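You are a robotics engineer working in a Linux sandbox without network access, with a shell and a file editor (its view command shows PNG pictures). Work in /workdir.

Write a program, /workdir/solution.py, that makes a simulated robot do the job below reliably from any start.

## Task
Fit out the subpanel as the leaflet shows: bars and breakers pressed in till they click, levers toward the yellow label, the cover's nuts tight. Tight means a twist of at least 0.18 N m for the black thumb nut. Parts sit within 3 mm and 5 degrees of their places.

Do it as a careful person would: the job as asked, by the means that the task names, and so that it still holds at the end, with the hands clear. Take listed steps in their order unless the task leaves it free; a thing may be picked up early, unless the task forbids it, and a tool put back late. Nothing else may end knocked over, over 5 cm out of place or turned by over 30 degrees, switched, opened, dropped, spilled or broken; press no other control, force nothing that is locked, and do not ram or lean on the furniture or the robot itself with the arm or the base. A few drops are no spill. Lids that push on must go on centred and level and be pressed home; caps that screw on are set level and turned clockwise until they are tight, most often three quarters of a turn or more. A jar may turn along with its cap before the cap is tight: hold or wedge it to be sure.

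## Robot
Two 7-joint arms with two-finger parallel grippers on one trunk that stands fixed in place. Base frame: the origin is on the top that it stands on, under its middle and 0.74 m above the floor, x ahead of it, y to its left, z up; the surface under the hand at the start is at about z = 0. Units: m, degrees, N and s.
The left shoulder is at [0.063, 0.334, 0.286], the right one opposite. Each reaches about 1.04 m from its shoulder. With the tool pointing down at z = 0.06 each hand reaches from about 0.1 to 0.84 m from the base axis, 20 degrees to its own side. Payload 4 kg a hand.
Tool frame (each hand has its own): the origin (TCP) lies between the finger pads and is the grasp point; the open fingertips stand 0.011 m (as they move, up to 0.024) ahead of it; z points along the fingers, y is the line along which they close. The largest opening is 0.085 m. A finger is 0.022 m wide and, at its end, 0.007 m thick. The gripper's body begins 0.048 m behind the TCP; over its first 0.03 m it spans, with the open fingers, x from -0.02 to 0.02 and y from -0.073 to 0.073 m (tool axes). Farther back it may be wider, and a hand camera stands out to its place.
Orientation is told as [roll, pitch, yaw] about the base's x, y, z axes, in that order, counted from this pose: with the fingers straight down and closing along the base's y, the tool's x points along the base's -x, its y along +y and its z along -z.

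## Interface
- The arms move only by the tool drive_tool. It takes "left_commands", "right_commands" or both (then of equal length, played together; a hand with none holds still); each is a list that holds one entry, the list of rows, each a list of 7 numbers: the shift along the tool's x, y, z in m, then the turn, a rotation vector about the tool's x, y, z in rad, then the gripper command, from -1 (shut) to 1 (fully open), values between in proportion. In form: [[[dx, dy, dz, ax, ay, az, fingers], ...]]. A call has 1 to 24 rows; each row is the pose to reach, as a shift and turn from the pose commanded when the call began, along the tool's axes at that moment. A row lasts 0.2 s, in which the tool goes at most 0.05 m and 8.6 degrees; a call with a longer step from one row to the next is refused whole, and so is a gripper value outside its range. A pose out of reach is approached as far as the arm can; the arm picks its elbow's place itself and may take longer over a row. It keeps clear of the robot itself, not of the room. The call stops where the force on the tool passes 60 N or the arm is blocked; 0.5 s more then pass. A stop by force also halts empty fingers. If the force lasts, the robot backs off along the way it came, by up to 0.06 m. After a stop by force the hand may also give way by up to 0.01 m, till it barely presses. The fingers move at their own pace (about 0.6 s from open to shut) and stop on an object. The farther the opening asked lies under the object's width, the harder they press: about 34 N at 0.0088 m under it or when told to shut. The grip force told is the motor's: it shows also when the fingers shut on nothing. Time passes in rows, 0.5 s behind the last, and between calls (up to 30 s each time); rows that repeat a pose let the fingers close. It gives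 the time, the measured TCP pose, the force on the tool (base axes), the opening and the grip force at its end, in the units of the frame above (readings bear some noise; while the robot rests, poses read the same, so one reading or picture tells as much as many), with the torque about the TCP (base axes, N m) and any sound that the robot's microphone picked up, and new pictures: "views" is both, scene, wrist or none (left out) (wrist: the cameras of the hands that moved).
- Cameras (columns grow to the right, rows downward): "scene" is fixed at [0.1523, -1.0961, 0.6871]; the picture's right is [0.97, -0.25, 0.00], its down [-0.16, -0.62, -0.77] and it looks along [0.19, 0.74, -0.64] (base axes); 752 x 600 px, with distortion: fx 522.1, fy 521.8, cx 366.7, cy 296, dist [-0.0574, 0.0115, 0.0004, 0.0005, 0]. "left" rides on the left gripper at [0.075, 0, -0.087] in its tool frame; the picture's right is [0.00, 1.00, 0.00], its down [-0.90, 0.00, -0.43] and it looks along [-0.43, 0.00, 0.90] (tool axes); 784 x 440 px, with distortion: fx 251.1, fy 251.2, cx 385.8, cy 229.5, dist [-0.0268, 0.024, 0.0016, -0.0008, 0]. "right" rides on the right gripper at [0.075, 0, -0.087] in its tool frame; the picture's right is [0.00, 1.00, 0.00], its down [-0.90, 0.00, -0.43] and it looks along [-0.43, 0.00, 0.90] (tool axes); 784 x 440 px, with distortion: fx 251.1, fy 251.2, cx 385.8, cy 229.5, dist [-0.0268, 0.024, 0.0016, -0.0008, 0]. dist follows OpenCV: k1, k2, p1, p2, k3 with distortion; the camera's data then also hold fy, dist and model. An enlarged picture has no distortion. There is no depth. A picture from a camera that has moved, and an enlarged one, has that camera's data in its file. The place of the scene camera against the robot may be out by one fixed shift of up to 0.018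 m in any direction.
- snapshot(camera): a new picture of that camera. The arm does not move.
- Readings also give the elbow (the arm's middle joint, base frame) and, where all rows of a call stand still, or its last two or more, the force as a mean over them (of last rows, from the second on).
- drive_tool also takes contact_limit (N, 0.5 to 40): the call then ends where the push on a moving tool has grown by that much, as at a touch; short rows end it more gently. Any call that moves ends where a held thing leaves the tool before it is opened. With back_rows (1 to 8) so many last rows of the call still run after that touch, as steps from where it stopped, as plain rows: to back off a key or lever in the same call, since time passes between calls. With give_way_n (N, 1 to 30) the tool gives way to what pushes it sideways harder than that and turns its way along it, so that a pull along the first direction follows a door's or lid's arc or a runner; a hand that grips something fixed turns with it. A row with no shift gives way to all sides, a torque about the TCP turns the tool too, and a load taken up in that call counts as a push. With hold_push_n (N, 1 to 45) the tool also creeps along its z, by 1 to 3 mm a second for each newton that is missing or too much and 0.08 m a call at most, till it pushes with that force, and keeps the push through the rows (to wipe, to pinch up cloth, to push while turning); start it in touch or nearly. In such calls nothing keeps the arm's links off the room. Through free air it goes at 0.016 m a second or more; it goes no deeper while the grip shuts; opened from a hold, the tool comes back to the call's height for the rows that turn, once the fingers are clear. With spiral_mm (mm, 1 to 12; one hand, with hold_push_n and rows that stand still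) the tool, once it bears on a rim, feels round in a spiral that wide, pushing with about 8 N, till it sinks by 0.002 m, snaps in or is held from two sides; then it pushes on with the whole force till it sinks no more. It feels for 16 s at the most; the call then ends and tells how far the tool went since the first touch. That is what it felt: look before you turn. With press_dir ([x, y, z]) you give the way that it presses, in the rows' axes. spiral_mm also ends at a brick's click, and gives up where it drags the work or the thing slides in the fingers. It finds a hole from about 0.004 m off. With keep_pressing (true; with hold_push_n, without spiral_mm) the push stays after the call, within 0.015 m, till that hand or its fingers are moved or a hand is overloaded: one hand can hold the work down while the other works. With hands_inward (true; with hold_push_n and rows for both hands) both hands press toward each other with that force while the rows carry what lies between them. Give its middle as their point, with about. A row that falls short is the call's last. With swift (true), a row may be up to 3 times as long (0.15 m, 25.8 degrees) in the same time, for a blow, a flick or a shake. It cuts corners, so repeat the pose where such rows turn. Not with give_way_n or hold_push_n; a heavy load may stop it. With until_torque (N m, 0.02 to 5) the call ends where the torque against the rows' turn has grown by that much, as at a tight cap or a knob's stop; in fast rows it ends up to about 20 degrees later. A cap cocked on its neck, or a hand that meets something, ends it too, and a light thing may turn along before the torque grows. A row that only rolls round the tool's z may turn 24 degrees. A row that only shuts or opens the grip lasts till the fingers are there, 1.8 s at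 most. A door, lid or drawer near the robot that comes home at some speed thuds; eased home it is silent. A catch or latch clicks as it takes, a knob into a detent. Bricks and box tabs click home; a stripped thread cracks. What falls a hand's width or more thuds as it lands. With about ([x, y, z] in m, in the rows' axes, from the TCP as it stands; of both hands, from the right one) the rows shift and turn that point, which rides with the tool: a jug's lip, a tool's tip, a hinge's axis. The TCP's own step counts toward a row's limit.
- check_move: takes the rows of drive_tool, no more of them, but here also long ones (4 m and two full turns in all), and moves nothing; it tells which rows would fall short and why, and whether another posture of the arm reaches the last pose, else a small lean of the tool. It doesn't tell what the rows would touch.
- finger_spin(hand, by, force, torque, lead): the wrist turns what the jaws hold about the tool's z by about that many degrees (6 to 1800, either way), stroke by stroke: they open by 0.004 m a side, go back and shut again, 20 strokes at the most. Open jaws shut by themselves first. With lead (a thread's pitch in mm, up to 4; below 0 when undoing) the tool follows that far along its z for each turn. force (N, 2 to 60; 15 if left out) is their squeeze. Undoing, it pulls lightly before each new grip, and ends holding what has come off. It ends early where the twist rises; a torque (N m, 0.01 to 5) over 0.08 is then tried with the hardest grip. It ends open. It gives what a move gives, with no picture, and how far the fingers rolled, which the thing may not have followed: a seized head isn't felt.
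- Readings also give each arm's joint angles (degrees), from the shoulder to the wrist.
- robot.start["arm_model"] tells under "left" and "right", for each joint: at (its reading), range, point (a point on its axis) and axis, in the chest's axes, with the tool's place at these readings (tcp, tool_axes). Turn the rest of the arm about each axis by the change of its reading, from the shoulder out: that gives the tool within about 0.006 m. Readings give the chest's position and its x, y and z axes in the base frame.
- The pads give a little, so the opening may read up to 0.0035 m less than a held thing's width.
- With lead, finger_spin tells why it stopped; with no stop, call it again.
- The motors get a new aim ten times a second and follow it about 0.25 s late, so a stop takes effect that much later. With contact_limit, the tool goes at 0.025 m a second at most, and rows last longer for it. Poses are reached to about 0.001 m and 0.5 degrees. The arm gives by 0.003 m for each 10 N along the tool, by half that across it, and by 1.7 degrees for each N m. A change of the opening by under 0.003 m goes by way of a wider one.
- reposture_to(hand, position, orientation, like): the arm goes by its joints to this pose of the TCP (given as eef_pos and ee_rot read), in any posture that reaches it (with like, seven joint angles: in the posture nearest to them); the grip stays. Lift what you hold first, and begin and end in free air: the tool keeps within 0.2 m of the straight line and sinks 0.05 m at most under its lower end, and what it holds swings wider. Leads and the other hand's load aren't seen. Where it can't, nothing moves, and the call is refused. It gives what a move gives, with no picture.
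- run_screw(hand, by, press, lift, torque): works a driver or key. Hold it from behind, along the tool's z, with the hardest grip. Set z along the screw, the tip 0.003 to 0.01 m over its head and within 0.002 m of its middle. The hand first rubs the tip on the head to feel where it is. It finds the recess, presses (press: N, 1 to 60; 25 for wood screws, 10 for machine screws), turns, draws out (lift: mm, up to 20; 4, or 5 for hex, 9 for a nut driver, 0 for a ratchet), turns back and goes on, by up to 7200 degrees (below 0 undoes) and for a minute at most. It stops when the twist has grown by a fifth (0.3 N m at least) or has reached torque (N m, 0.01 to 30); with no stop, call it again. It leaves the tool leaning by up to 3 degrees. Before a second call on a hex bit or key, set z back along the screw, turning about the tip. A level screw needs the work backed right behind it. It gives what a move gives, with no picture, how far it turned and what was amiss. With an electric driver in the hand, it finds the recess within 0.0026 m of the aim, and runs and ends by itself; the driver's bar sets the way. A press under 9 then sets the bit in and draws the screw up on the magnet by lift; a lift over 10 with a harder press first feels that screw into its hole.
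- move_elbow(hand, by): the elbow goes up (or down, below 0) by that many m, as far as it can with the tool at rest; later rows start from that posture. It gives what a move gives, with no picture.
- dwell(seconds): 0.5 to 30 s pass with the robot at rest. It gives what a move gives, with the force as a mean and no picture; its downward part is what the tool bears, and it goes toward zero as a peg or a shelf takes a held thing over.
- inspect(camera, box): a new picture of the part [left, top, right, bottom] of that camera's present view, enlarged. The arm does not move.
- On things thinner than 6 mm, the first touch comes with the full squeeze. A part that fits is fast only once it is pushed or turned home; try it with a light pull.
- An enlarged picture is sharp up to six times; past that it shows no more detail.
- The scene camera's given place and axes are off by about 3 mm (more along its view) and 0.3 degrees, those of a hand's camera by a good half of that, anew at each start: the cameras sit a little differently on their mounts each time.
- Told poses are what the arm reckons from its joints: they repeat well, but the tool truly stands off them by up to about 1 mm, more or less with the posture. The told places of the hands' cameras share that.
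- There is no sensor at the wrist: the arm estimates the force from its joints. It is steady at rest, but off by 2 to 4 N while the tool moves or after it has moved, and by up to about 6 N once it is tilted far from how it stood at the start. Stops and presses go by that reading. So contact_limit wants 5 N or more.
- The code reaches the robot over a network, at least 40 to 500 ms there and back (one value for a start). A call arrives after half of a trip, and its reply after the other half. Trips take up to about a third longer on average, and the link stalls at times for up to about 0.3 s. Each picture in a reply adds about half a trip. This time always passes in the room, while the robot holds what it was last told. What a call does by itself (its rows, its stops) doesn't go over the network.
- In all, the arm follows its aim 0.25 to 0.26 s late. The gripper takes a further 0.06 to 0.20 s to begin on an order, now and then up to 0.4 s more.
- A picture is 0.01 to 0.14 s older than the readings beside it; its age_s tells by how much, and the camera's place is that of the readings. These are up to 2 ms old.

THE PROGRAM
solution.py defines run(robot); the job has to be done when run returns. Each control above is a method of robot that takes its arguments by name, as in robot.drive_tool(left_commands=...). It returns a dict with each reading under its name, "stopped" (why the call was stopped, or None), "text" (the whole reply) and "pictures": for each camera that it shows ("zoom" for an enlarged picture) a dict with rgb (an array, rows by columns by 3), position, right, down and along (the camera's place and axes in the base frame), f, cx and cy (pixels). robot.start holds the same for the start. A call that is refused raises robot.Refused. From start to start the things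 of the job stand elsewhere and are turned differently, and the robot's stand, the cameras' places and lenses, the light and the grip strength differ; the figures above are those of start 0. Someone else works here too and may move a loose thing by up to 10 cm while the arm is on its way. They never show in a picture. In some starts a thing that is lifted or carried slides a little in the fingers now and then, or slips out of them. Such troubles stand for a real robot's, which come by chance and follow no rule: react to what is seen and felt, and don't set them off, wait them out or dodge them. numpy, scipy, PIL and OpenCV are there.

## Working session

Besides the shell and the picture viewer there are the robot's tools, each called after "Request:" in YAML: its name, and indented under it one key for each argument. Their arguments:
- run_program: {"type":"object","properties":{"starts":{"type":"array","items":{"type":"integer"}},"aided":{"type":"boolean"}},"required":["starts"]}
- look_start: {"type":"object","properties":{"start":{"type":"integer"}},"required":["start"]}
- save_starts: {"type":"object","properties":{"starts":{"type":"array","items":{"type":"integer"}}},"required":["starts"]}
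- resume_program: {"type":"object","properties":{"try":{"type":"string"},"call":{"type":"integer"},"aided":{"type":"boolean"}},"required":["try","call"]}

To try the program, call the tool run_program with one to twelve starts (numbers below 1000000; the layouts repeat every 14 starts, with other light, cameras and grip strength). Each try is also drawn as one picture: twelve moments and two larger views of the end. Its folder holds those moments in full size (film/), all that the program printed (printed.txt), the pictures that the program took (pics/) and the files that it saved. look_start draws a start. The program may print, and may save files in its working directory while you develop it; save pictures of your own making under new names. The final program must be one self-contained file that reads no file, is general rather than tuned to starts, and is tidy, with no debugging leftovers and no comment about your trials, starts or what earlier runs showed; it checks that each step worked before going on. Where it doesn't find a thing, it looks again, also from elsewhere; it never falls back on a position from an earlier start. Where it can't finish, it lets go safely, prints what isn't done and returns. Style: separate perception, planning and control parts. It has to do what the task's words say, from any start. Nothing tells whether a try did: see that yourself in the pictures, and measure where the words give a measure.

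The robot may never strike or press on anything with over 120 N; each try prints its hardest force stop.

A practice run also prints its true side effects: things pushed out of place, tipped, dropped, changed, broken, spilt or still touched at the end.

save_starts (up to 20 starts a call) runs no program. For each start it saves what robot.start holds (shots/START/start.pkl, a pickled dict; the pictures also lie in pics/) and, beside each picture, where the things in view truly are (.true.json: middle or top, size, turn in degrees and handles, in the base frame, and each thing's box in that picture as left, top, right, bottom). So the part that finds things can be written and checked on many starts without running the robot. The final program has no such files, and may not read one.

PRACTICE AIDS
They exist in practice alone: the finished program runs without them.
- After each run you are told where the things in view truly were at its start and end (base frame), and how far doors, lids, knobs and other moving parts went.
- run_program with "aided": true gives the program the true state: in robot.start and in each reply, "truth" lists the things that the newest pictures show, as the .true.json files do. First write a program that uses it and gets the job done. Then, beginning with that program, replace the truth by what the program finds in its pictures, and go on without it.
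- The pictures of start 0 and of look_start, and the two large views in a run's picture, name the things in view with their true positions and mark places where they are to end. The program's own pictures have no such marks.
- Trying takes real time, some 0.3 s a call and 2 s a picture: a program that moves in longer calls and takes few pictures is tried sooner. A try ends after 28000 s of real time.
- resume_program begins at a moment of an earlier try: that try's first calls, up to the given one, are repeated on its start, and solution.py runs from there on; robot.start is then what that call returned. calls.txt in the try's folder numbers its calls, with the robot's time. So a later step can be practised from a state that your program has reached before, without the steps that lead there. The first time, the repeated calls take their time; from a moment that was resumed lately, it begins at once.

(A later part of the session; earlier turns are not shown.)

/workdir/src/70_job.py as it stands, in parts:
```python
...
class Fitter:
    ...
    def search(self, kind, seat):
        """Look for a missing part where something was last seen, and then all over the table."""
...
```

Request:
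run_program:
  starts: [101,99]

```text
start 101: the program ran to its end; ended at 639 s after 263 calls; force stops 0; side effects: none; picture: runs/045_start101/film.png
truly, at the start (base frame, m): subpanel housing middle [0.346, 0.22, 0.044], turned -91.0 degrees; cable grommet middle [0.043, 0.603, 0.015], turned -112.0 degrees; cable grommet middle [0.126, 0.213, 0.015], turned 173.0 degrees; subpanel cover middle [0.287, -0.211, 0.015], turned 2.0 degrees; green double breaker middle [0.33, 0.478, 0.037], turned -90.0 degrees; red breaker middle [0.239, 0.47, 0.037], turned 37.0 degrees; yellow breaker middle [0.425, 0.514, 0.037], turned -90.0 degrees; blue breaker middle [0.096, 0.521, 0.033], turned 69.0 degrees; red breaker middle [0.399, 0.749, 0.033], turned 8.0 degrees; blue breaker middle [0.333, 0.555, 0.037], turned 176.0 degrees; yellow breaker middle [0.328, 0.735, 0.033], turned 75.0 degrees; white neutral bar middle [0.189, -0.015, 0.012], turned 160.0 degrees; green ground bar middle [0.206, 0.703, 0.012], turned 143.0 degrees; black thumb nut middle [0.189, 0.609, 0.015], turned 88.0 degrees; black thumb nut middle [0.153, 0.413, 0.011], turned 159.0 degrees; subpanel leaflet middle [0.59, 0.168, 0.133], turned -89.0 degrees
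truly, at the end (base frame, m): subpanel housing middle [0.347, 0.222, 0.044], turned -91.0 degrees; cable grommet middle [0.043, 0.603, 0.015], turned -112.0 degrees; cable grommet middle [0.126, 0.213, 0.015], turned 173.0 degrees; subpanel cover middle [0.348, 0.223, 0.083], turned -91.0 degrees; green double breaker middle [0.33, 0.478, 0.037], turned -90.0 degrees; red breaker middle [0.239, 0.47, 0.037], turned 37.0 degrees; yellow breaker middle [0.425, 0.514, 0.037], turned -90.0 degrees; blue breaker middle [0.096, 0.521, 0.033], turned 69.0 degrees; red breaker middle [0.399, 0.749, 0.033], turned 8.0 degrees; blue breaker middle [0.333, 0.555, 0.037], turned 176.0 degrees; yellow breaker middle [0.328, 0.735, 0.033], turned 75.0 degrees; white neutral bar middle [0.189, -0.015, 0.012], turned 160.0 degrees; green ground bar middle [0.206, 0.703, 0.012], turned 143.0 degrees; black thumb nut middle [0.274, 0.357, 0.085], turned -2.0 degrees; black thumb nut middle [0.419, 0.087, 0.085], turned 106.0 degrees; cream breaker tray middle [0.325, 0.54, 0.007], turned -90.0 degrees
 stopped in row 7 (left hand): the force on the tool changed by as much | heard: None | F [0.1, -0.9, 2.5] z 117.7 w 26.5 
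 484 c205      drive_tool 16 stopped: stopped in row 9 (left hand): the force on the tool changed by as much | heard: None | F [1.0, -0.5, 2.2] z 115.0 w 25.5 
 484 c205    press True at [1.1 0.3 5.8 | 0.1 -0.3 -0.0] 
 486 c207 strokes ('left', 0, -60, 180, 51) 
 488 c209    housing p31 [0.0 0.4 -0.1 | -0.1 -0.0 0.0] 0.79 
 488 c209    seat look p31 0.93 
 488 c209    in seat p31 [0.6 -0.1 7.5 | -0.0 0.0 -0.0] 
 499 c215    stroke False 1 [418.0 86.1 117.1 | -180.0 0.0 -151.5] F[-6.7  2.   1.5] T[-0.13 -0.02 -0.03] w25.5 g18 
 508 c218    stroke False 1 [419.6 87.1 116.5 | -179.9 0.2 -151.0] F[-5.7  3.1  0.3] T[ 0.27 -0.42 -0.1 ] w25.5 g17 
 516 c221    stroke False 1 [419.7 87.2 116.2 | -179.9 0.1 -151.2] F[-4.9 -0.5  2.9] T[ 0.38 -0.06 -0.08] w25.5 g18 
 524 c224    stroke False 1 [420.0 87.4 115.5 | -179.9 0.1 -151.1] F[-4.1  4.2  2.4] T[ 0.23 -0.44 -0.04] w25.5 g17 
 533 c227    stroke False 1 [419.7 87.5 114.7 | -179.8 0.3 -150.9] F[-3.6  3.9  1.8] T[ 0.19 -0.31  0.07] w25.5 g17 
 541 c230    stroke False 1 [419.6 87.1 114.5 | -179.9 0.1 -151.2] F[-5.1  2.4  2.4] T[ 0.19 -0.25  0.02] w25.5 g17 
 549 c233    stroke False 1 [419.7 87.3 114.1 | -179.9 0.3 -151.1] F[-4.8  2.1  0.8] T[ 0.2  -0.17  0.  ] w25.5 g17 
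 558 c236    stroke False 1 [419.8 87.1 113.5 | -180.0 0.0 -151.0] F[-4.4  3.   1.3] T[ 0.   -0.09 -0.02] w25.5 g17 
 566 c239    stroke False 1 [419.7 87.5 113.2 | -179.9 0.2 -151.2] F[-3.4  0.7  0. ] T[-0.1  -0.07  0.04] w25.5 g17 
 573 c242    stroke False 1 [419.6 87.1 113.0 | -180.0 0.1 -151.2] F[-3.7  5.8  2.4] T[-0.2  -0.07 -0.15] w25.5 g18 
 582 c245    stroke False 1 [419.8 87.2 112.4 | -180.0 -0.1 -151.3] F[-4.9  1.8  1.4] T[ 0.13 -0.37 -0.06] w25.5 g17 
 591 c248    stroke False 1 [420.0 87.3 111.6 | -180.0 0.2 -151.2] F[-4.9  3.6  0.5] T[ 0.11 -0.04  0.01] w25.5 g18 
 599 c251    stroke True 1 [420.4 87.2 113.1 | -179.9 -0.1 -150.8] F[-4.5  2.5  3.8] T[ 0.05 -0.01 -0.07] w26.5 g18 
 610 c257    stroke True 4 [419.7 87.0 111.7 | 179.9 -0.1 -150.3] F[-0.7 -1.   3. ] T[ 0.31 -0.08  0.31] w26.5 g20 
 628 c259      finger_spin  stopped: the twist at the wrist rose to the torque asked for | heard: None | F [-1.2, 0.5, -0.2] z 109.8 w 40.3 30.0
 630 c261    housing p32 [0.1 -0.1 -0.1 | -0.1 0.0 0.5] 0.87 
 630 c261    seat look p32 0.93 
 630 c261    in seat p32 [1.1 0.0 2.2 | -0.0 0.0 -0.0] 
The subpanel is fitted out.

start 99: the program ran to its end; ended at 576 s after 267 calls; force stops 0; side effects: none; picture: runs/045_start99/film.png
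truly, at the start (base frame, m): subpanel housing middle [0.363, 0.107, 0.044], turned -7.0 degrees; cable grommet middle [0.378, 0.476, 0.019], turned -155.0 degrees; cable grommet middle [0.474, 0.293, 0.015], turned 34.0 degrees; subpanel cover middle [0.365, -0.26, 0.015], turned -8.0 degrees; green double breaker middle [0.335, 0.294, 0.033], turned -64.0 degrees; red breaker middle [0.361, 0.66, 0.033], turned 175.0 degrees; yellow breaker middle [0.533, 0.293, 0.033], turned -176.0 degrees; blue breaker middle [0.224, 0.308, 0.033], turned -53.0 degrees; red breaker middle [0.467, 0.672, 0.033], turned -89.0 degrees; blue breaker middle [0.498, 0.553, 0.037], turned -97.0 degrees; yellow breaker middle [0.486, 0.511, 0.037], turned -89.0 degrees; white neutral bar middle [0.365, -0.26, 0.016], turned -8.0 degrees; green ground bar middle [0.194, 0.583, 0.012], turned -67.0 degrees; black thumb nut middle [0.267, 0.688, 0.011], turned -15.0 degrees; black thumb nut middle [0.536, 0.424, 0.015], turned -47.0 degrees; cream breaker tray middle [0.387, 0.483, 0.007], turned -89.0 degrees
truly, at the end (base frame, m): subpanel housing middle [0.364, 0.108, 0.044], turned -7.0 degrees; cable grommet middle [0.377, 0.476, 0.019], turned -155.0 degrees; cable grommet middle [0.474, 0.293, 0.015], turned 34.0 degrees; subpanel cover middle [0.365, 0.108, 0.083], turned -7.0 degrees; green double breaker middle [0.335, 0.294, 0.033], turned -64.0 degrees; red breaker middle [0.361, 0.66, 0.033], turned 175.0 degrees; yellow breaker middle [0.533, 0.293, 0.033], turned -176.0 degrees; blue breaker middle [0.224, 0.308, 0.033], turned -53.0 degrees; red breaker middle [0.467, 0.672, 0.033], turned -89.0 degrees; blue breaker middle [0.498, 0.553, 0.037], turned -97.0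 degrees; yellow breaker middle [0.486, 0.511, 0.037], turned -89.0 degrees; white neutral bar middle [0.365, -0.26, 0.016], turned -8.0 degrees; green ground bar middle [0.194, 0.583, 0.012], turned -67.0 degrees; black thumb nut middle [0.506, 0.165, 0.085], turned -96.0 degrees; black thumb nut middle [0.222, 0.051, 0.085], turned -151.0 degrees; cream breaker tray middle [0.386, 0.483, 0.007], turned -89.0 degrees
in row 9 (left hand): the force on the tool changed by as much | heard: None | F [-1.6, 0.7, 1.4] z 118.6 w 26.7 
 413 c194      drive_tool 16 stopped: stopped in row 10 (left hand): the force on the tool changed by as muc | heard: None | F [0.5, -1.1, 0.9] z 113.6 w 26.4 
 413 c194    press True at [-1.1 0.0 4.3 | 0.1 -0.1 0.0] 
 415 c196 strokes ('left', 0, -165, 180, 55) 
 421 c198    housing p28 [-0.4 0.0 -0.2 | 0.0 0.0 0.0] 0.77 
 421 c198    seat look p28 0.93 
 421 c198    in seat p28 [0.1 0.1 5.2 | 0.0 0.0 -0.0] 
 431 c204    stroke False 1 [504.0 164.4 114.2 | 179.8 -0.3 -172.3] F[-5.3 -0.8  0.6] T[ 0.05  0.33 -0.1 ] w26.4 g36 
 439 c207    stroke False 1 [504.4 164.6 113.3 | -180.0 -0.1 -172.4] F[-6.2 -0.4  0.9] T[-0.09  0.05 -0.07] w26.4 g40 
 447 c210    stroke False 1 [504.3 164.7 112.9 | -179.9 -0.4 -172.3] F[-7.4 -0.2  0.6] T[ 0.22  0.03 -0.07] w26.4 g36 
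 456 c213    stroke False 1 [504.4 165.0 112.3 | -179.9 -0.5 -172.2] F[-6.7 -0.3 -0.5] T[0.02 0.22 0.07] w26.4 g44 
 464 c216    stroke False 1 [505.1 165.5 111.7 | -180.0 -0.4 -171.9] F[-6.3 -0.5  0.3] T[ 0.    0.13 -0.13] w26.4 g36 
 472 c219    stroke False 1 [505.0 165.5 111.6 | 180.0 -0.5 -172.2] F[-6.   0.8  2.3] T[ 0.18  0.19 -0.09] w26.4 g44 
 481 c222    stroke False 1 [505.2 165.5 111.4 | -180.0 -0.4 -172.4] F[-8.   0.1  0.5] T[-0.09 -0.14 -0.08] w26.1 g43 
 489 c225    stroke False 1 [505.1 165.5 110.3 | 179.9 -0.3 -172.1] F[-5.7  1.1  1. ] T[-0.13  0.05 -0.01] w26.1 g36 
 499 c231    stroke True 4 [505.2 164.9 110.2 | 179.9 -0.1 -172.0] F[-3.5  2.1  0.1] T[-0.11 -0.11 -0.07] w25.5 g36 
 509 c237    stroke False 4 [506.1 164.4 109.0 | -180.0 0.1 -171.9] F[-1.1 -1.1  0.8] T[0.21 0.09 0.08] w25.5 g36 
 518 c243    stroke False 4 [505.6 165.0 109.0 | -180.0 -0.1 -171.8] F[-2.7  0.3 -0.3] T[-0.11 -0.15 -0.12] w25.5 g36 
 528 c249    stroke False 4 [505.9 165.0 108.8 | -180.0 -0.1 -172.0] F[-4.1 -0.5 -5.4] T[ 0.16 -0.22 -0.05] w25.5 g44 
 539 c255    stroke True 4 [506.1 164.8 110.4 | -180.0 -0.4 -170.8] F[-0.8  1.7  4. ] T[-0.45  0.17  0.52] w26.4 g39 
 551 c261    stroke True 4 [505.9 164.9 110.2 | 180.0 -0.1 -171.2] F[-1.4  1.3  1.2] T[0.07 0.18 0.32] w26.1 g38 
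 566 c263      finger_spin  stopped: the twist at the wrist rose to the torque asked for | heard: None | F [-1.4, 0.3, 0.9] z 109.3 w 38.7 0.0
 568 c265    housing p29 [1.3 0.9 -0.0 | -0.0 0.0 0.0] 0.78 
 568 c265    seat look p29 0.90 
 568 c265    in seat p29 [-0.2 -0.0 -1.0 | -0.0 -0.0 -0.0] 
The subpanel is fitted out.
```

```bash
cd /workdir; grep -v "stroke \|drive_tool" runs/045_start101/printed.txt | sed -n '/== cover/,$p' | cut -c1-150; grep -v "stroke \|drive_tool" runs/045_start99/printed.txt | sed -n '/== thumb/,$p' | cut -c1-150; python3 - <<'E'
import glob,re,collections
v=[]
for f in sorted(glob.glob('runs/0[234]*/printed.txt')):
    kind=None; prev=''
    for l in open(f):
        m=re.search(r'== (.*?) \(',l)
        if m: kind=m.group(1)
        m=re.search(r'   housing p(\d+) .* (\d\.\d\d) ',l)
        if m and 'held' in prev: v.append((float(m.group(2)),kind,f[5:17],m.group(1)))
        prev=l
v.sort(); print(len(v)); [print(x) for x in v[:25]]
E
```

```text
  42 c22 == cover ('right', '[289.6 -213.4 6.9 | -0.1 0.0 1.7]', 'seat', 'hold 0 cost 38') 
  91 c31 calib p9 [346.1 220.5 -0.5 | -0.0 0.0 89.1] 0.95 fix [ 0.8 -1.1  4.5] [-0.13  0.14  0.23] (2.0s)
  91 c31 label -1.00 
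  91 c31 == cover ('right', '[289.6 -213.4 6.9 | -0.1 0.0 1.7]', 'seat', 'hold 0 cost 24') 
  99 c34    resting p10 [286.8 -211.5 2.8 | 0.0 -0.1 1.5] d [-2.8 2.0 -4.1 | 0.1 -0.1 -0.2] 0.74 
 107 c37    closer p11 [286.6 -211.5 2.9 | 0.1 -0.2 1.5] d [-0.2 0.0 0.0 | 0.1 -0.0 0.0] 0.81 
 119 c43    picked w 12.0 (11.0) off [-1.0 0.0 0.3 | 0.0 0.0 0.0] (1.7s)
 127 c46    held p12 [-0.5 -0.7 -0.2 | -0.1 0.2 0.1] 0.89 
 127 c46    housing p12 [-0.5 -0.3 -0.2 | 0.0 0.0 0.0] 0.66 
 134 c51    held p13 [-0.3 -0.9 -0.2 | -0.3 0.1 0.0] 0.93 
 134 c51    housing p13 [0.1 -0.4 -0.0 | 0.0 -0.0 -0.1] 0.63 
 147 c56    press True at [0.0 0.7 -0.8 | 0.1 0.1 0.2] 
 150 c59    housing p14 [-0.1 -0.2 -0.3 | -0.0 0.0 -0.1] 0.89 
 150 c59    seat look p14 0.89 
 150 c59    in seat p14 [0.1 1.2 0.0 | 0.5 -0.0 0.1] 
 150 c59 == thumb nut ('left', '[187.8 610.5 2.0 | 0.0 0.0 14.6]', 'seat', 'hold 2 cost 42') (2.9s)
 181 c71 calib p17 [347.3 221.4 -0.5 | -0.0 -0.0 -90.6] 0.69 fix [ 0.  -1.2  1.6] [-0.02  0.03  0.01] (1.5s)
 181 c71 == thumb nut ('left', '[187.8 610.5 2.0 | 0.0 0.0 14.6]', 'seat', 'hold 2 cost 18') (2.1s)
 193 c75    resting p18 [189.6 609.9 3.6 | 0.0 -0.0 9.2] d [1.6 -1.1 1.5 | 0.0 -0.0 -5.4] 0.90 
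 201 c78    closer p19 [190.2 610.6 5.9 | -0.0 -0.0 14.2] d [0.7 0.6 2.4 | -0.0 0.0 -0.0] 0.88 
 213 c84    picked w 26.5 (26.0) off [-0.6 0.0 -0.0 | 0.0 0.0 0.0] (1.0s)
 217 c87    held p20 [0.2 0.0 0.1 | -0.0 0.2 0.0] 0.87 
 217 c87    housing p20 [-0.5 0.6 0.1 | -0.0 -0.0 0.0] 0.50 
 224 c92    held p21 [0.0 0.0 0.2 | -0.0 0.2 0.0] 0.87 
 224 c92    housing p21 [-0.1 -0.6 0.1 | -0.0 -0.0 -0.1] 0.58 
 233 c97    press True at [1.0 -0.7 7.3 | 0.1 -0.1 0.0] 
 236 c99 strokes ('left', 0, -60, 180, 90) 
 239 c101    housing p22 [0.9 -1.0 0.5 | 0.0 -0.0 -0.7] 0.69 
 239 c101    seat look p22 0.93 
 239 c101    in seat p22 [0.6 -0.8 7.0 | -0.0 0.0 -0.0] 
 382 c158      finger_spin  stopped: the twist at the wrist rose to the torque asked for | heard: None | F [-2.1, -0.6, 1.5] z 109.9 w 40.3 0.0
 384 c160    housing p23 [-0.8 0.4 0.7 | 0.0 -0.0 -0.3] 0.69 
 384 c160    seat look p23 0.93 
 384 c160    in seat p23 [1.0 -0.9 0.3 | 0.0 -0.0 -0.0] 
 384 c160 == thumb nut ('left', '[153.2 414.9 1.8 | 0.0 0.0 14.6]', 'relay [293.0 -25.5 0.0 | 0.0 0.0 -30.0]', 'hold 6 cost 36') (12.2s)
 400 c163    resting p24 [154.5 415.5 2.0 | 0.0 0.0 9.2] d [1.4 0.2 0.2 | 0.0 0.0 -5.4] 0.87 
 408 c166    closer p25 [153.9 414.4 0.3 | 0.0 0.0 14.2] d [-0.8 -0.9 -1.7 | 0.0 0.0 -0.0] 0.83 
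 420 c172    picked w 26.5 (26.0) off [-0.0 -0.0 0.2 | 0.0 0.0 0.0] (1.4s)
 427 c176    held p26 [-0.0 0.1 0.0 | -0.0 -0.3 -0.0] 0.64 
 442 c182 == thumb nut ('left', '[293.0 -25.5 0.0 | 0.0 0.0 -30.0]', 'seat', 'hold 0 cost 7') (2.0s)
 447 c185    resting p27 [293.2 -25.7 0.8 | 0.0 -0.0 -35.4] d [0.2 -0.1 0.8 | 0.0 -0.0 -5.4] 0.93 
 455 c188    closer p28 [293.5 -26.0 2.3 | -0.0 0.0 -35.8] d [0.4 -0.1 1.5 | -0.0 0.0 -5.4] 0.85 
 467 c194    picked w 26.5 (26.0) off [-0.3 0.0 -0.4 | 0.0 0.0 0.0] (1.3s)
 470 c197    held p29 [0.0 0.1 0.2 | -0.0 0.1 -0.0] 0.87 
 470 c197    housing p29 [-0.6 0.1 -1.4 | -0.0 -0.0 0.6] 0.74 
 474 c200    held p30 [-0.1 -0.2 0.1 | 0.0 0.0 0.0] 0.84 
 474 c200    housing p30 [0.0 0.2 -0.2 | -0.1 -0.0 -0.1] 0.85 
 484 c205    press True at [1.1 0.3 5.8 | 0.1 -0.3 -0.0] 
 486 c207 strokes ('left', 0, -60, 180, 51) 
 488 c209    housing p31 [0.0 0.4 -0.1 | -0.1 -0.0 0.0] 0.79 
 488 c209    seat look p31 0.93 
 488 c209    in seat p31 [0.6 -0.1 7.5 | -0.0 0.0 -0.0] 
 628 c259      finger_spin  stopped: the twist at the wrist rose to the torque asked for | heard: None | F [-1.2, 0.5, -0.2] z 109.8 w 40.3 30.0
 630 c261    housing p32 [0.1 -0.1 -0.1 | -0.1 0.0 0.5] 0.87 
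 630 c261    seat look p32 0.93 
 630 c261    in seat p32 [1.1 0.0 2.2 | -0.0 0.0 -0.0] 
The subpanel is fitted out.
 138 c58 == thumb nut ('left', '[538.4 427.0 1.7 | -0.0 -0.0 14.6]', 'seat', 'hold 0 cost 37') (2.0s)
 165 c70 calib p17 [364.6 107.7 -0.5 | -0.0 0.0 -6.8] 0.84 fix [-0.2 -0.8  0.8] [-0.44 -0.24  0.08] (1.7s)
 165 c70 == thumb nut ('left', '[538.4 427.0 1.7 | -0.0 -0.0 14.6]', 'seat', 'hold 0 cost 10') (1.1s)
 173 c73    resting p18 [535.8 424.9 1.6 | -0.0 -0.0 20.0] d [-3.0 -1.3 -0.1 | -0.0 -0.0 5.4] 0.77 
 180 c76    closer p19 [535.9 424.9 1.6 | -0.0 -0.0 15.0] d [0.0 -0.0 -0.1 | -0.0 -0.0 -0.0] 0.78 
 191 c82    picked w 26.7 (26.0) off [0.4 0.0 -0.9 | 0.0 0.0 0.0] (1.2s)
 196 c86    held p20 [0.3 0.6 -0.0 | -0.1 0.0 0.0] 0.85 
 196 c86    housing p20 [-1.4 0.6 -0.0 | -0.0 0.0 0.1] 0.64 
 203 c91    held p21 [0.3 0.6 -0.2 | -0.1 -0.0 0.0] 0.87 
 203 c91    housing p21 [-0.2 -1.1 0.4 | 0.0 0.1 0.0] 0.60 
 212 c96    press True at [-0.1 0.9 3.0 | -0.0 -0.0 0.0] 
 215 c98 strokes ('left', 0, -210, 180, 59) 
 222 c100    housing p22 [0.5 0.7 -0.4 | -0.0 0.0 0.0] 0.51 
 222 c100    seat look p22 0.93 
 222 c100    in seat p22 [0.3 -0.9 5.1 | -0.0 0.0 -0.0] 
 361 c165      finger_spin  stopped: the twist at the wrist rose to the torque asked for | heard: None | F [-0.6, -1.0, 0.7] z 110.1 w 39.6 2.0
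 363 c167    housing p23 [-0.2 0.5 -0.3 | 0.0 0.0 0.0] 0.53 
 363 c167    seat look p23 0.93 
 363 c167    in seat p23 [-0.1 -0.5 -0.2 | -0.0 0.0 -0.0] 
 363 c167 == thumb nut ('left', '[268.6 690.0 1.4 | 0.0 0.0 14.6]', 'seat', 'hold 0 cost 17') (1.1s)
 374 c171    resting p24 [267.8 687.9 1.0 | 0.0 0.0 9.2] d [-1.3 -1.8 -0.4 | 0.0 0.0 -5.4] 0.91 
 381 c174    closer p25 [267.3 688.5 -1.8 | 0.0 0.0 14.2] d [-0.3 0.7 -2.8 | -0.0 0.0 0.0] 0.93 
 392 c180    picked w 26.7 (26.0) off [-0.4 0.0 -0.3 | 0.0 0.0 0.0] (1.1s)
 398 c184    held p26 [0.3 0.1 0.0 | -0.0 0.1 -0.0] 0.84 
 398 c184    housing p26 [0.2 -1.4 0.3 | -0.0 0.0 -0.5] 0.92 
 404 c189    held p27 [0.2 -0.0 0.1 | 0.0 0.1 0.0] 0.87 
 404 c189    housing p27 [-0.1 -0.1 0.3 | -0.0 0.0 0.2] 0.88 
 413 c194    press True at [-1.1 0.0 4.3 | 0.1 -0.1 0.0] 
 415 c196 strokes ('left', 0, -165, 180, 55) 
 421 c198    housing p28 [-0.4 0.0 -0.2 | 0.0 0.0 0.0] 0.77 
 421 c198    seat look p28 0.93 
 421 c198    in seat p28 [0.1 0.1 5.2 | 0.0 0.0 -0.0] 
 566 c263      finger_spin  stopped: the twist at the wrist rose to the torque asked for | heard: None | F [-1.4, 0.3, 0.9] z 109.3 w 38.7 0.0
 568 c265    housing p29 [1.3 0.9 -0.0 | -0.0 0.0 0.0] 0.78 
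 568 c265    seat look p29 0.90 
 568 c265    in seat p29 [-0.2 -0.0 -1.0 | -0.0 -0.0 -0.0] 
The subpanel is fitted out.
856
(0.34, 'thumb nut', '024_start59/', '82')
(0.39, 'thumb nut', '024_start60/', '138')
(0.4, 'thumb nut', '024_start63/', '120')
(0.42, 'thumb nut', '024_start59/', '90')
(0.44, 'thumb nut', '024_start60/', '114')
(0.45, 'thumb nut', '024_start60/', '84')
(0.5, 'thumb nut', '045_start101', '20')
(0.52, 'cover', '029_start71/', '71')
(0.52, 'thumb nut', '024_start59/', '81')
(0.54, 'thumb nut', '024_start60/', '128')
(0.55, 'thumb nut', '024_start60/', '113')
(0.55, 'thumb nut', '024_start60/', '127')
(0.55, 'thumb nut', '024_start60/', '134')
(0.55, 'thumb nut', '024_start62/', '111')
(0.55, 'thumb nut', '024_start62/', '123')
(0.56, 'thumb nut', '024_start60/', '133')
(0.56, 'thumb nut', '024_start60/', '165')
(0.56, 'thumb nut', '024_start62/', '78')
(0.56, 'thumb nut', '024_start62/', '80')
(0.56, 'thumb nut', '030_start82/', '82')
(0.56, 'thumb nut', '035_start21/', '92')
(0.57, 'cover', '035_start21/', '80')
(0.57, 'thumb nut', '024_start62/', '79')
(0.57, 'thumb nut', '024_start63/', '127')
(0.58, 'thumb nut', '024_start60/', '126')
```

```bash
cd /workdir; sed -n '/^class Outline/,$p' src/20_fit.py
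```

```text
class Outline:
    """The edge points of a posed shape that a picture should show, each with the change of colour across it."""

    LEAST_CONTRAST = 45

    def __init__(self, picture, shape, pose, others=()):
        self.picture, eye = picture, picture.eye
        local, tangents = shape.edges(carry(inverse(pose), eye))
        index = np.flatnonzero(picture.holds(picture.project(carry(pose, local)), 3))
        points = carry(pose, local[index])
        reach = np.linalg.norm(points - eye, axis=1)
        rays = unit(points - eye)
        bodies = [(shape, pose), *others, *picture.hand]
        seen = cast(bodies, eye, rays)[0] > reach - 0.4 * MM
        across = np.cross(rays, tangents[index] @ pose[:3, :3].T)
        seen &= np.linalg.norm(across, axis=1) > 0.25
        index, points, reach, rays, across = index[seen], points[seen], reach[seen], rays[seen], unit(across[seen])
        steps = np.array([-2.2, -0.3, 0.3, 2.2])[:, None, None] / picture.focal[0]
        sides = cast(bodies, eye, unit(rays + steps * across).reshape(-1, 3))[1].reshape(4, -1)
        change = PALETTE[sides[2]] - PALETTE[sides[1]]
        keep = (sides[0] == sides[1]) & (sides[2] == sides[3]) & (sides != HAND).all(0)
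        keep &= np.linalg.norm(change, axis=1) > self.LEAST_CONTRAST
        self.index, self.sides, self.change = index[keep], sides[1:3, keep], unit(change[keep])
        self.local, points = local[self.index], points[keep]
        self.pixels = picture.project(points)
        self.along = unit(picture.project(points + 1e-4 * tangents[self.index] @ pose[:3, :3].T) - self.pixels)
        aside = (picture.project(points + 1e-4 * across[keep]) - self.pixels) / 1e-4
        normal = self.along[:, ::-1] * (1, -1)
        self.normal = normal * np.sign((normal * aside).sum(1))[:, None]
        self.scale = float(np.median(np.abs((normal * aside).sum(1)))) if len(points) else 1.0

    def __len__(self):
        return len(self.local)

    def profiles(self, reach):
        """How steeply the colour changes in the expected way, at offsets (pixels) across each edge point."""
        step = max(0.5, reach / 30)
        offsets = np.arange(-math.ceil(reach / step) - 2, math.ceil(reach / step) + 3) * step
        line = self.pixels[:, None] + offsets[:, None] * self.normal[:, None]
        colour = sum(sample(self.picture.smooth, line + k * self.along[:, None]) for k in (-1.5, 0, 1.5)) / 3
        level = (colour * self.change[:, None]).sum(2)
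        span = 2 if step < 0.8 else 1
        slope = level[:, 2 + span:level.shape[1] - 2 + span] - level[:, 2 - span:-2 - span]
        return offsets[2:-2], slope

    def strength(self, slope):
        """Slopes as shares from 0 to 1, high only at the steepest place around."""
        around = cv2.dilate(slope.astype(np.float32), np.ones((1, 9), np.uint8))
        return np.clip(slope / np.maximum(around, 1e-3), 0, 1) ** 3 * np.clip((slope - 3) / 22, 0, 1)

    def match(self, reach):
        """The offset of the best edge within reach of each point, and a weight for it."""
        offsets, slope = self.profiles(reach)
        peaks, inner = np.zeros_like(slope), slope[:, 1:-1]
        peaks[:, 1:-1] = np.where((inner >= slope[:, :-2]) & (inner > slope[:, 2:]), inner, 0)
        merits = np.sqrt(np.maximum(peaks, 0)) * np.exp(-0.5 * (offsets / reach) ** 2)
        rows, best = np.arange(len(slope)), np.clip(merits.argmax(1), 1, len(offsets) - 2)
        a, b, c = slope[rows, best - 1], slope[rows, best], slope[rows, best + 1]
        fine = np.clip((c - a) / np.maximum(2 * (2 * b - a - c), 1e-6), -0.5, 0.5)
        return offsets[best] + fine * (offsets[1] - offsets[0]), np.clip((peaks[rows, best] - 4) / 25, 0, 1)

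    def offsets(self, pose, camera=None):
        """How far (pixels) the edge points move across their edges with another pose of the thing or the camera."""
        return ((self.picture.project(carry(pose, self.local), camera) - self.pixels) * self.normal).sum(1)


# A pose, and the share of the edges expected there that were found.
Fit = collections.namedtuple('Fit', 'pose score')


def twists(**ranges):
    """A grid of twists; each of x, y, z (mm) and rx, ry, rz (degrees) is given as (reach, step)."""
    axes = []
    for name, size in zip(('x', 'y', 'z', 'rx', 'ry', 'rz'), spreads(1, 1, 1, 1, 1, 1)):
        reach, step = ranges.get(name, (0, 1))
        axes.append(np.arange(-int(reach / step), int(reach / step) + 1) * step * size)
    return np.stack(np.meshgrid(*axes), -1).reshape(-1, 6)


def spreads(x, y, z, rx, ry, rz):
    return np.r_[np.array([x, y, z]) * MM, np.radians([rx, ry, rz])]


def vote(pictures, shape, pose, grid, others=(), pivot=None):
    """The best of the poses that the grid's twists lead to, by the edges that each would explain."""
    pivot = frame(carry(pose, shape.middle)) if pivot is None else pivot
    total, count = np.zeros(len(grid)), 0
    for picture in pictures:
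        outline = Outline(picture, shape, pose, others)
        if len(outline) < 5:
            continue
        slopes = np.stack([outline.offsets(nudged(pose, 1e-4 * e, pivot)) for e in np.eye(6)], 1) / 1e-4
        thin = max(1, len(outline) // 300)
        moved = slopes[::thin] @ grid.T
        offsets, slope = outline.profiles(min(np.abs(moved).max() + 2, 150))
        step = offsets[1] - offsets[0]
        blur = max(2, round(1.2 * MM * outline.scale / step))
        strength = cv2.dilate(outline.strength(slope)[::thin], np.ones((1, blur | 1), np.uint8))
        strength = cv2.GaussianBlur(strength, (0, 0), sigmaX=0.5 * blur + 0.3, sigmaY=0.01)
        cells = np.clip(np.round((moved - offsets[0]) / step), 0, len(offsets) - 1).astype(np.int32)
        total += np.take_along_axis(strength, cells, 1).sum(0) * thin
        count += len(outline)
    return Fit(nudged(pose, grid[total.argmax()], pivot), total.max() / (count + 10)) if count else Fit(pose, 0.0)


def refine(pictures, shape, pose, spread, others=(), pivot=None, reaches=(2.5, 1.5, 0.8, 0.6), camera_spread=None):
    """Draw the pose onto the pictures' edges, sought within each of `reaches` (mm) in turn.

    `spread` tells how far the pose may stray. With `camera_spread`, the camera's correction is fitted too.
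    """
    pivot = frame(carry(pose, shape.middle)) if pivot is None else pivot
    state, score = np.zeros(6), 0.0
    if camera_spread is not None:
        state, spread = np.r_[state, pictures[0].fix], np.r_[spread, camera_spread]
    for reach in reaches:
        outlines = [o for o in (Outline(p, shape, nudged(pose, state[:6], pivot), others) for p in pictures)
                    if len(o) >= 5]
        if not outlines:
            return Fit(pose, 0.0)

        def moved(s):
            cameras = [nudged(o.picture.told, s[6:], o.picture.told) if len(s) > 6 else None for o in outlines]
            return np.concatenate([o.offsets(nudged(pose, s[:6], pivot), c) for o, c in zip(outlines, cameras)])

        slopes = np.stack([moved(state + 1e-5 * e) for e in np.eye(len(state))], 1) / 1e-5
        reach_px = [max(2.0, reach * MM * o.scale) for o in outlines]
        found, weight = (np.concatenate(v) for v in zip(*[o.match(r) for o, r in zip(outlines, reach_px)]))
        width = np.concatenate([np.full(len(o), r) for o, r in zip(outlines, reach_px)])
        noise = np.concatenate([np.full(len(o), 1.0 + 0.3 * MM * o.scale) for o in outlines])
        change = np.zeros(len(state))
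        for narrow in (1.0, 0.6, 0.4, 0.4):
            w = weight / (1 + ((found - slopes @ change) / (narrow * width)) ** 2) ** 2 / noise ** 2
            normal = slopes.T @ (w[:, None] * slopes) + np.diag(spread ** -2.0)
            change = np.linalg.solve(normal, slopes.T @ (w * found) - state / spread ** 2)
        state = state + change
        if camera_spread is not None:
            pictures[0].fix[:] = state[6:]
        hit = np.abs(found - slopes @ change) < noise
        score = float((np.minimum(1.5 * weight, 1) * hit).sum() / (len(hit) + 5))
    return Fit(nudged(pose, state[:6], pivot), score)
```

```bash
cd /workdir; ls; grep -n "def sight" -A60 src/70_job.py | head -120
```

```text
__pycache__
dev
pics
runs
shots
solution.py
src
start0
276:    def sight(self, seat):
277-        """See in one picture how the part sits in the fingers and where the housing stands."""
278-        housing, part = self.table.housing, self.held
279-        self.check_grip()
280-        point = carry(housing.pose, seat[:3, 3])
281-        around = point + 0.06 * np.array([(1, 0, 0), (-1, 0, 0), (0, 1, 0), (0, -1, 0)])
282-        picture = self.arm.look([*carry(self.arm.pose @ self.hold.pose, part.shape.corners), *around], 0.004)
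283-        held = refit_held(picture, part.shape, self.taken, self.hold.pose, self.table.bodies())
284-        if held.score < 0.4:
285-            raise Trouble('it does not sit in the fingers as it should')
286-        self.hold = self.hold._replace(pose=held.pose)
287-        fit = refit_housing(picture, housing, [*self.table.bodies([housing]), (part.shape, picture.tool @ held.pose)],
288-                            point)
289-        if fit.score < 0.45:
290-            self.arm.calibrated = False
291-            raise Trouble('the housing is not where it was')
292-        housing.pose = fit.pose
293-
294-    def height_over(self, seat):
295-        """How far the held part still has to be pushed down."""
296-        return (inverse(self.table.housing.pose @ seat) @ self.arm.pose @ self.hold.pose)[2, 3] - self.held.kind.thread
297-
298-    def press(self, seat):
299-        """Push the part down into its seat. Returns whether it is home."""
300-        kind = self.held.kind
301-        self.link.clicked = False
302-        for force in (8, 16, 24):
303-            self.arm.lower(max(self.height_over(seat), 0) + 0.004 + force * 0.4 * MM, force)
304-            self.check_grip()
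305-            down = self.height_over(seat) < (2.2 if kind is GROMMET else 3.5) * MM
306-            if self.link.clicked if kind.clicks else down and force > 8:
307-                return True
308-            if not down and force > 8:
309-                break
310-        return False
311-
312-    def install(self, seat):
313-        arm, housing, kind = self.arm, self.table.housing, self.held.kind
314-
315-        def over_seat(offset):
316-            return self.tool_for(housing.pose @ shift(z=kind.lead_in + self.HOVER) @ offset)
317-
318-        self.carry_over(housing.pose @ seat)
319-        self.sight(seat)
320-        if not self.planner.access(arm, housing.pose @ seat, self.hold, self.held, leeway=LEEWAY):
321-            raise Trouble('it has slid too far in the fingers')
322-        beside = over_seat(shift(x=kind.aside) @ seat)
323-        arm.settle(raised(beside, self.hold.width, self.load))
324-        arm.move(beside, step=5 * MM, rest=1, contact_limit=8)
325-        for number, feeler in enumerate(self.FEELERS):
326-            if number < 2:
327-                self.sight(seat)
328-            arm.settle(over_seat(seat @ feeler))
329-            if self.press(seat):
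330-                self.let_go()
331-                return
332-            arm.move(over_seat(seat @ feeler), step=0.01, rest=1)
333-        raise Trouble('it does not go into its seat')
334-
335-    def look_at_seat(self, kind, seat):
336-        housing = self.table.housing
```

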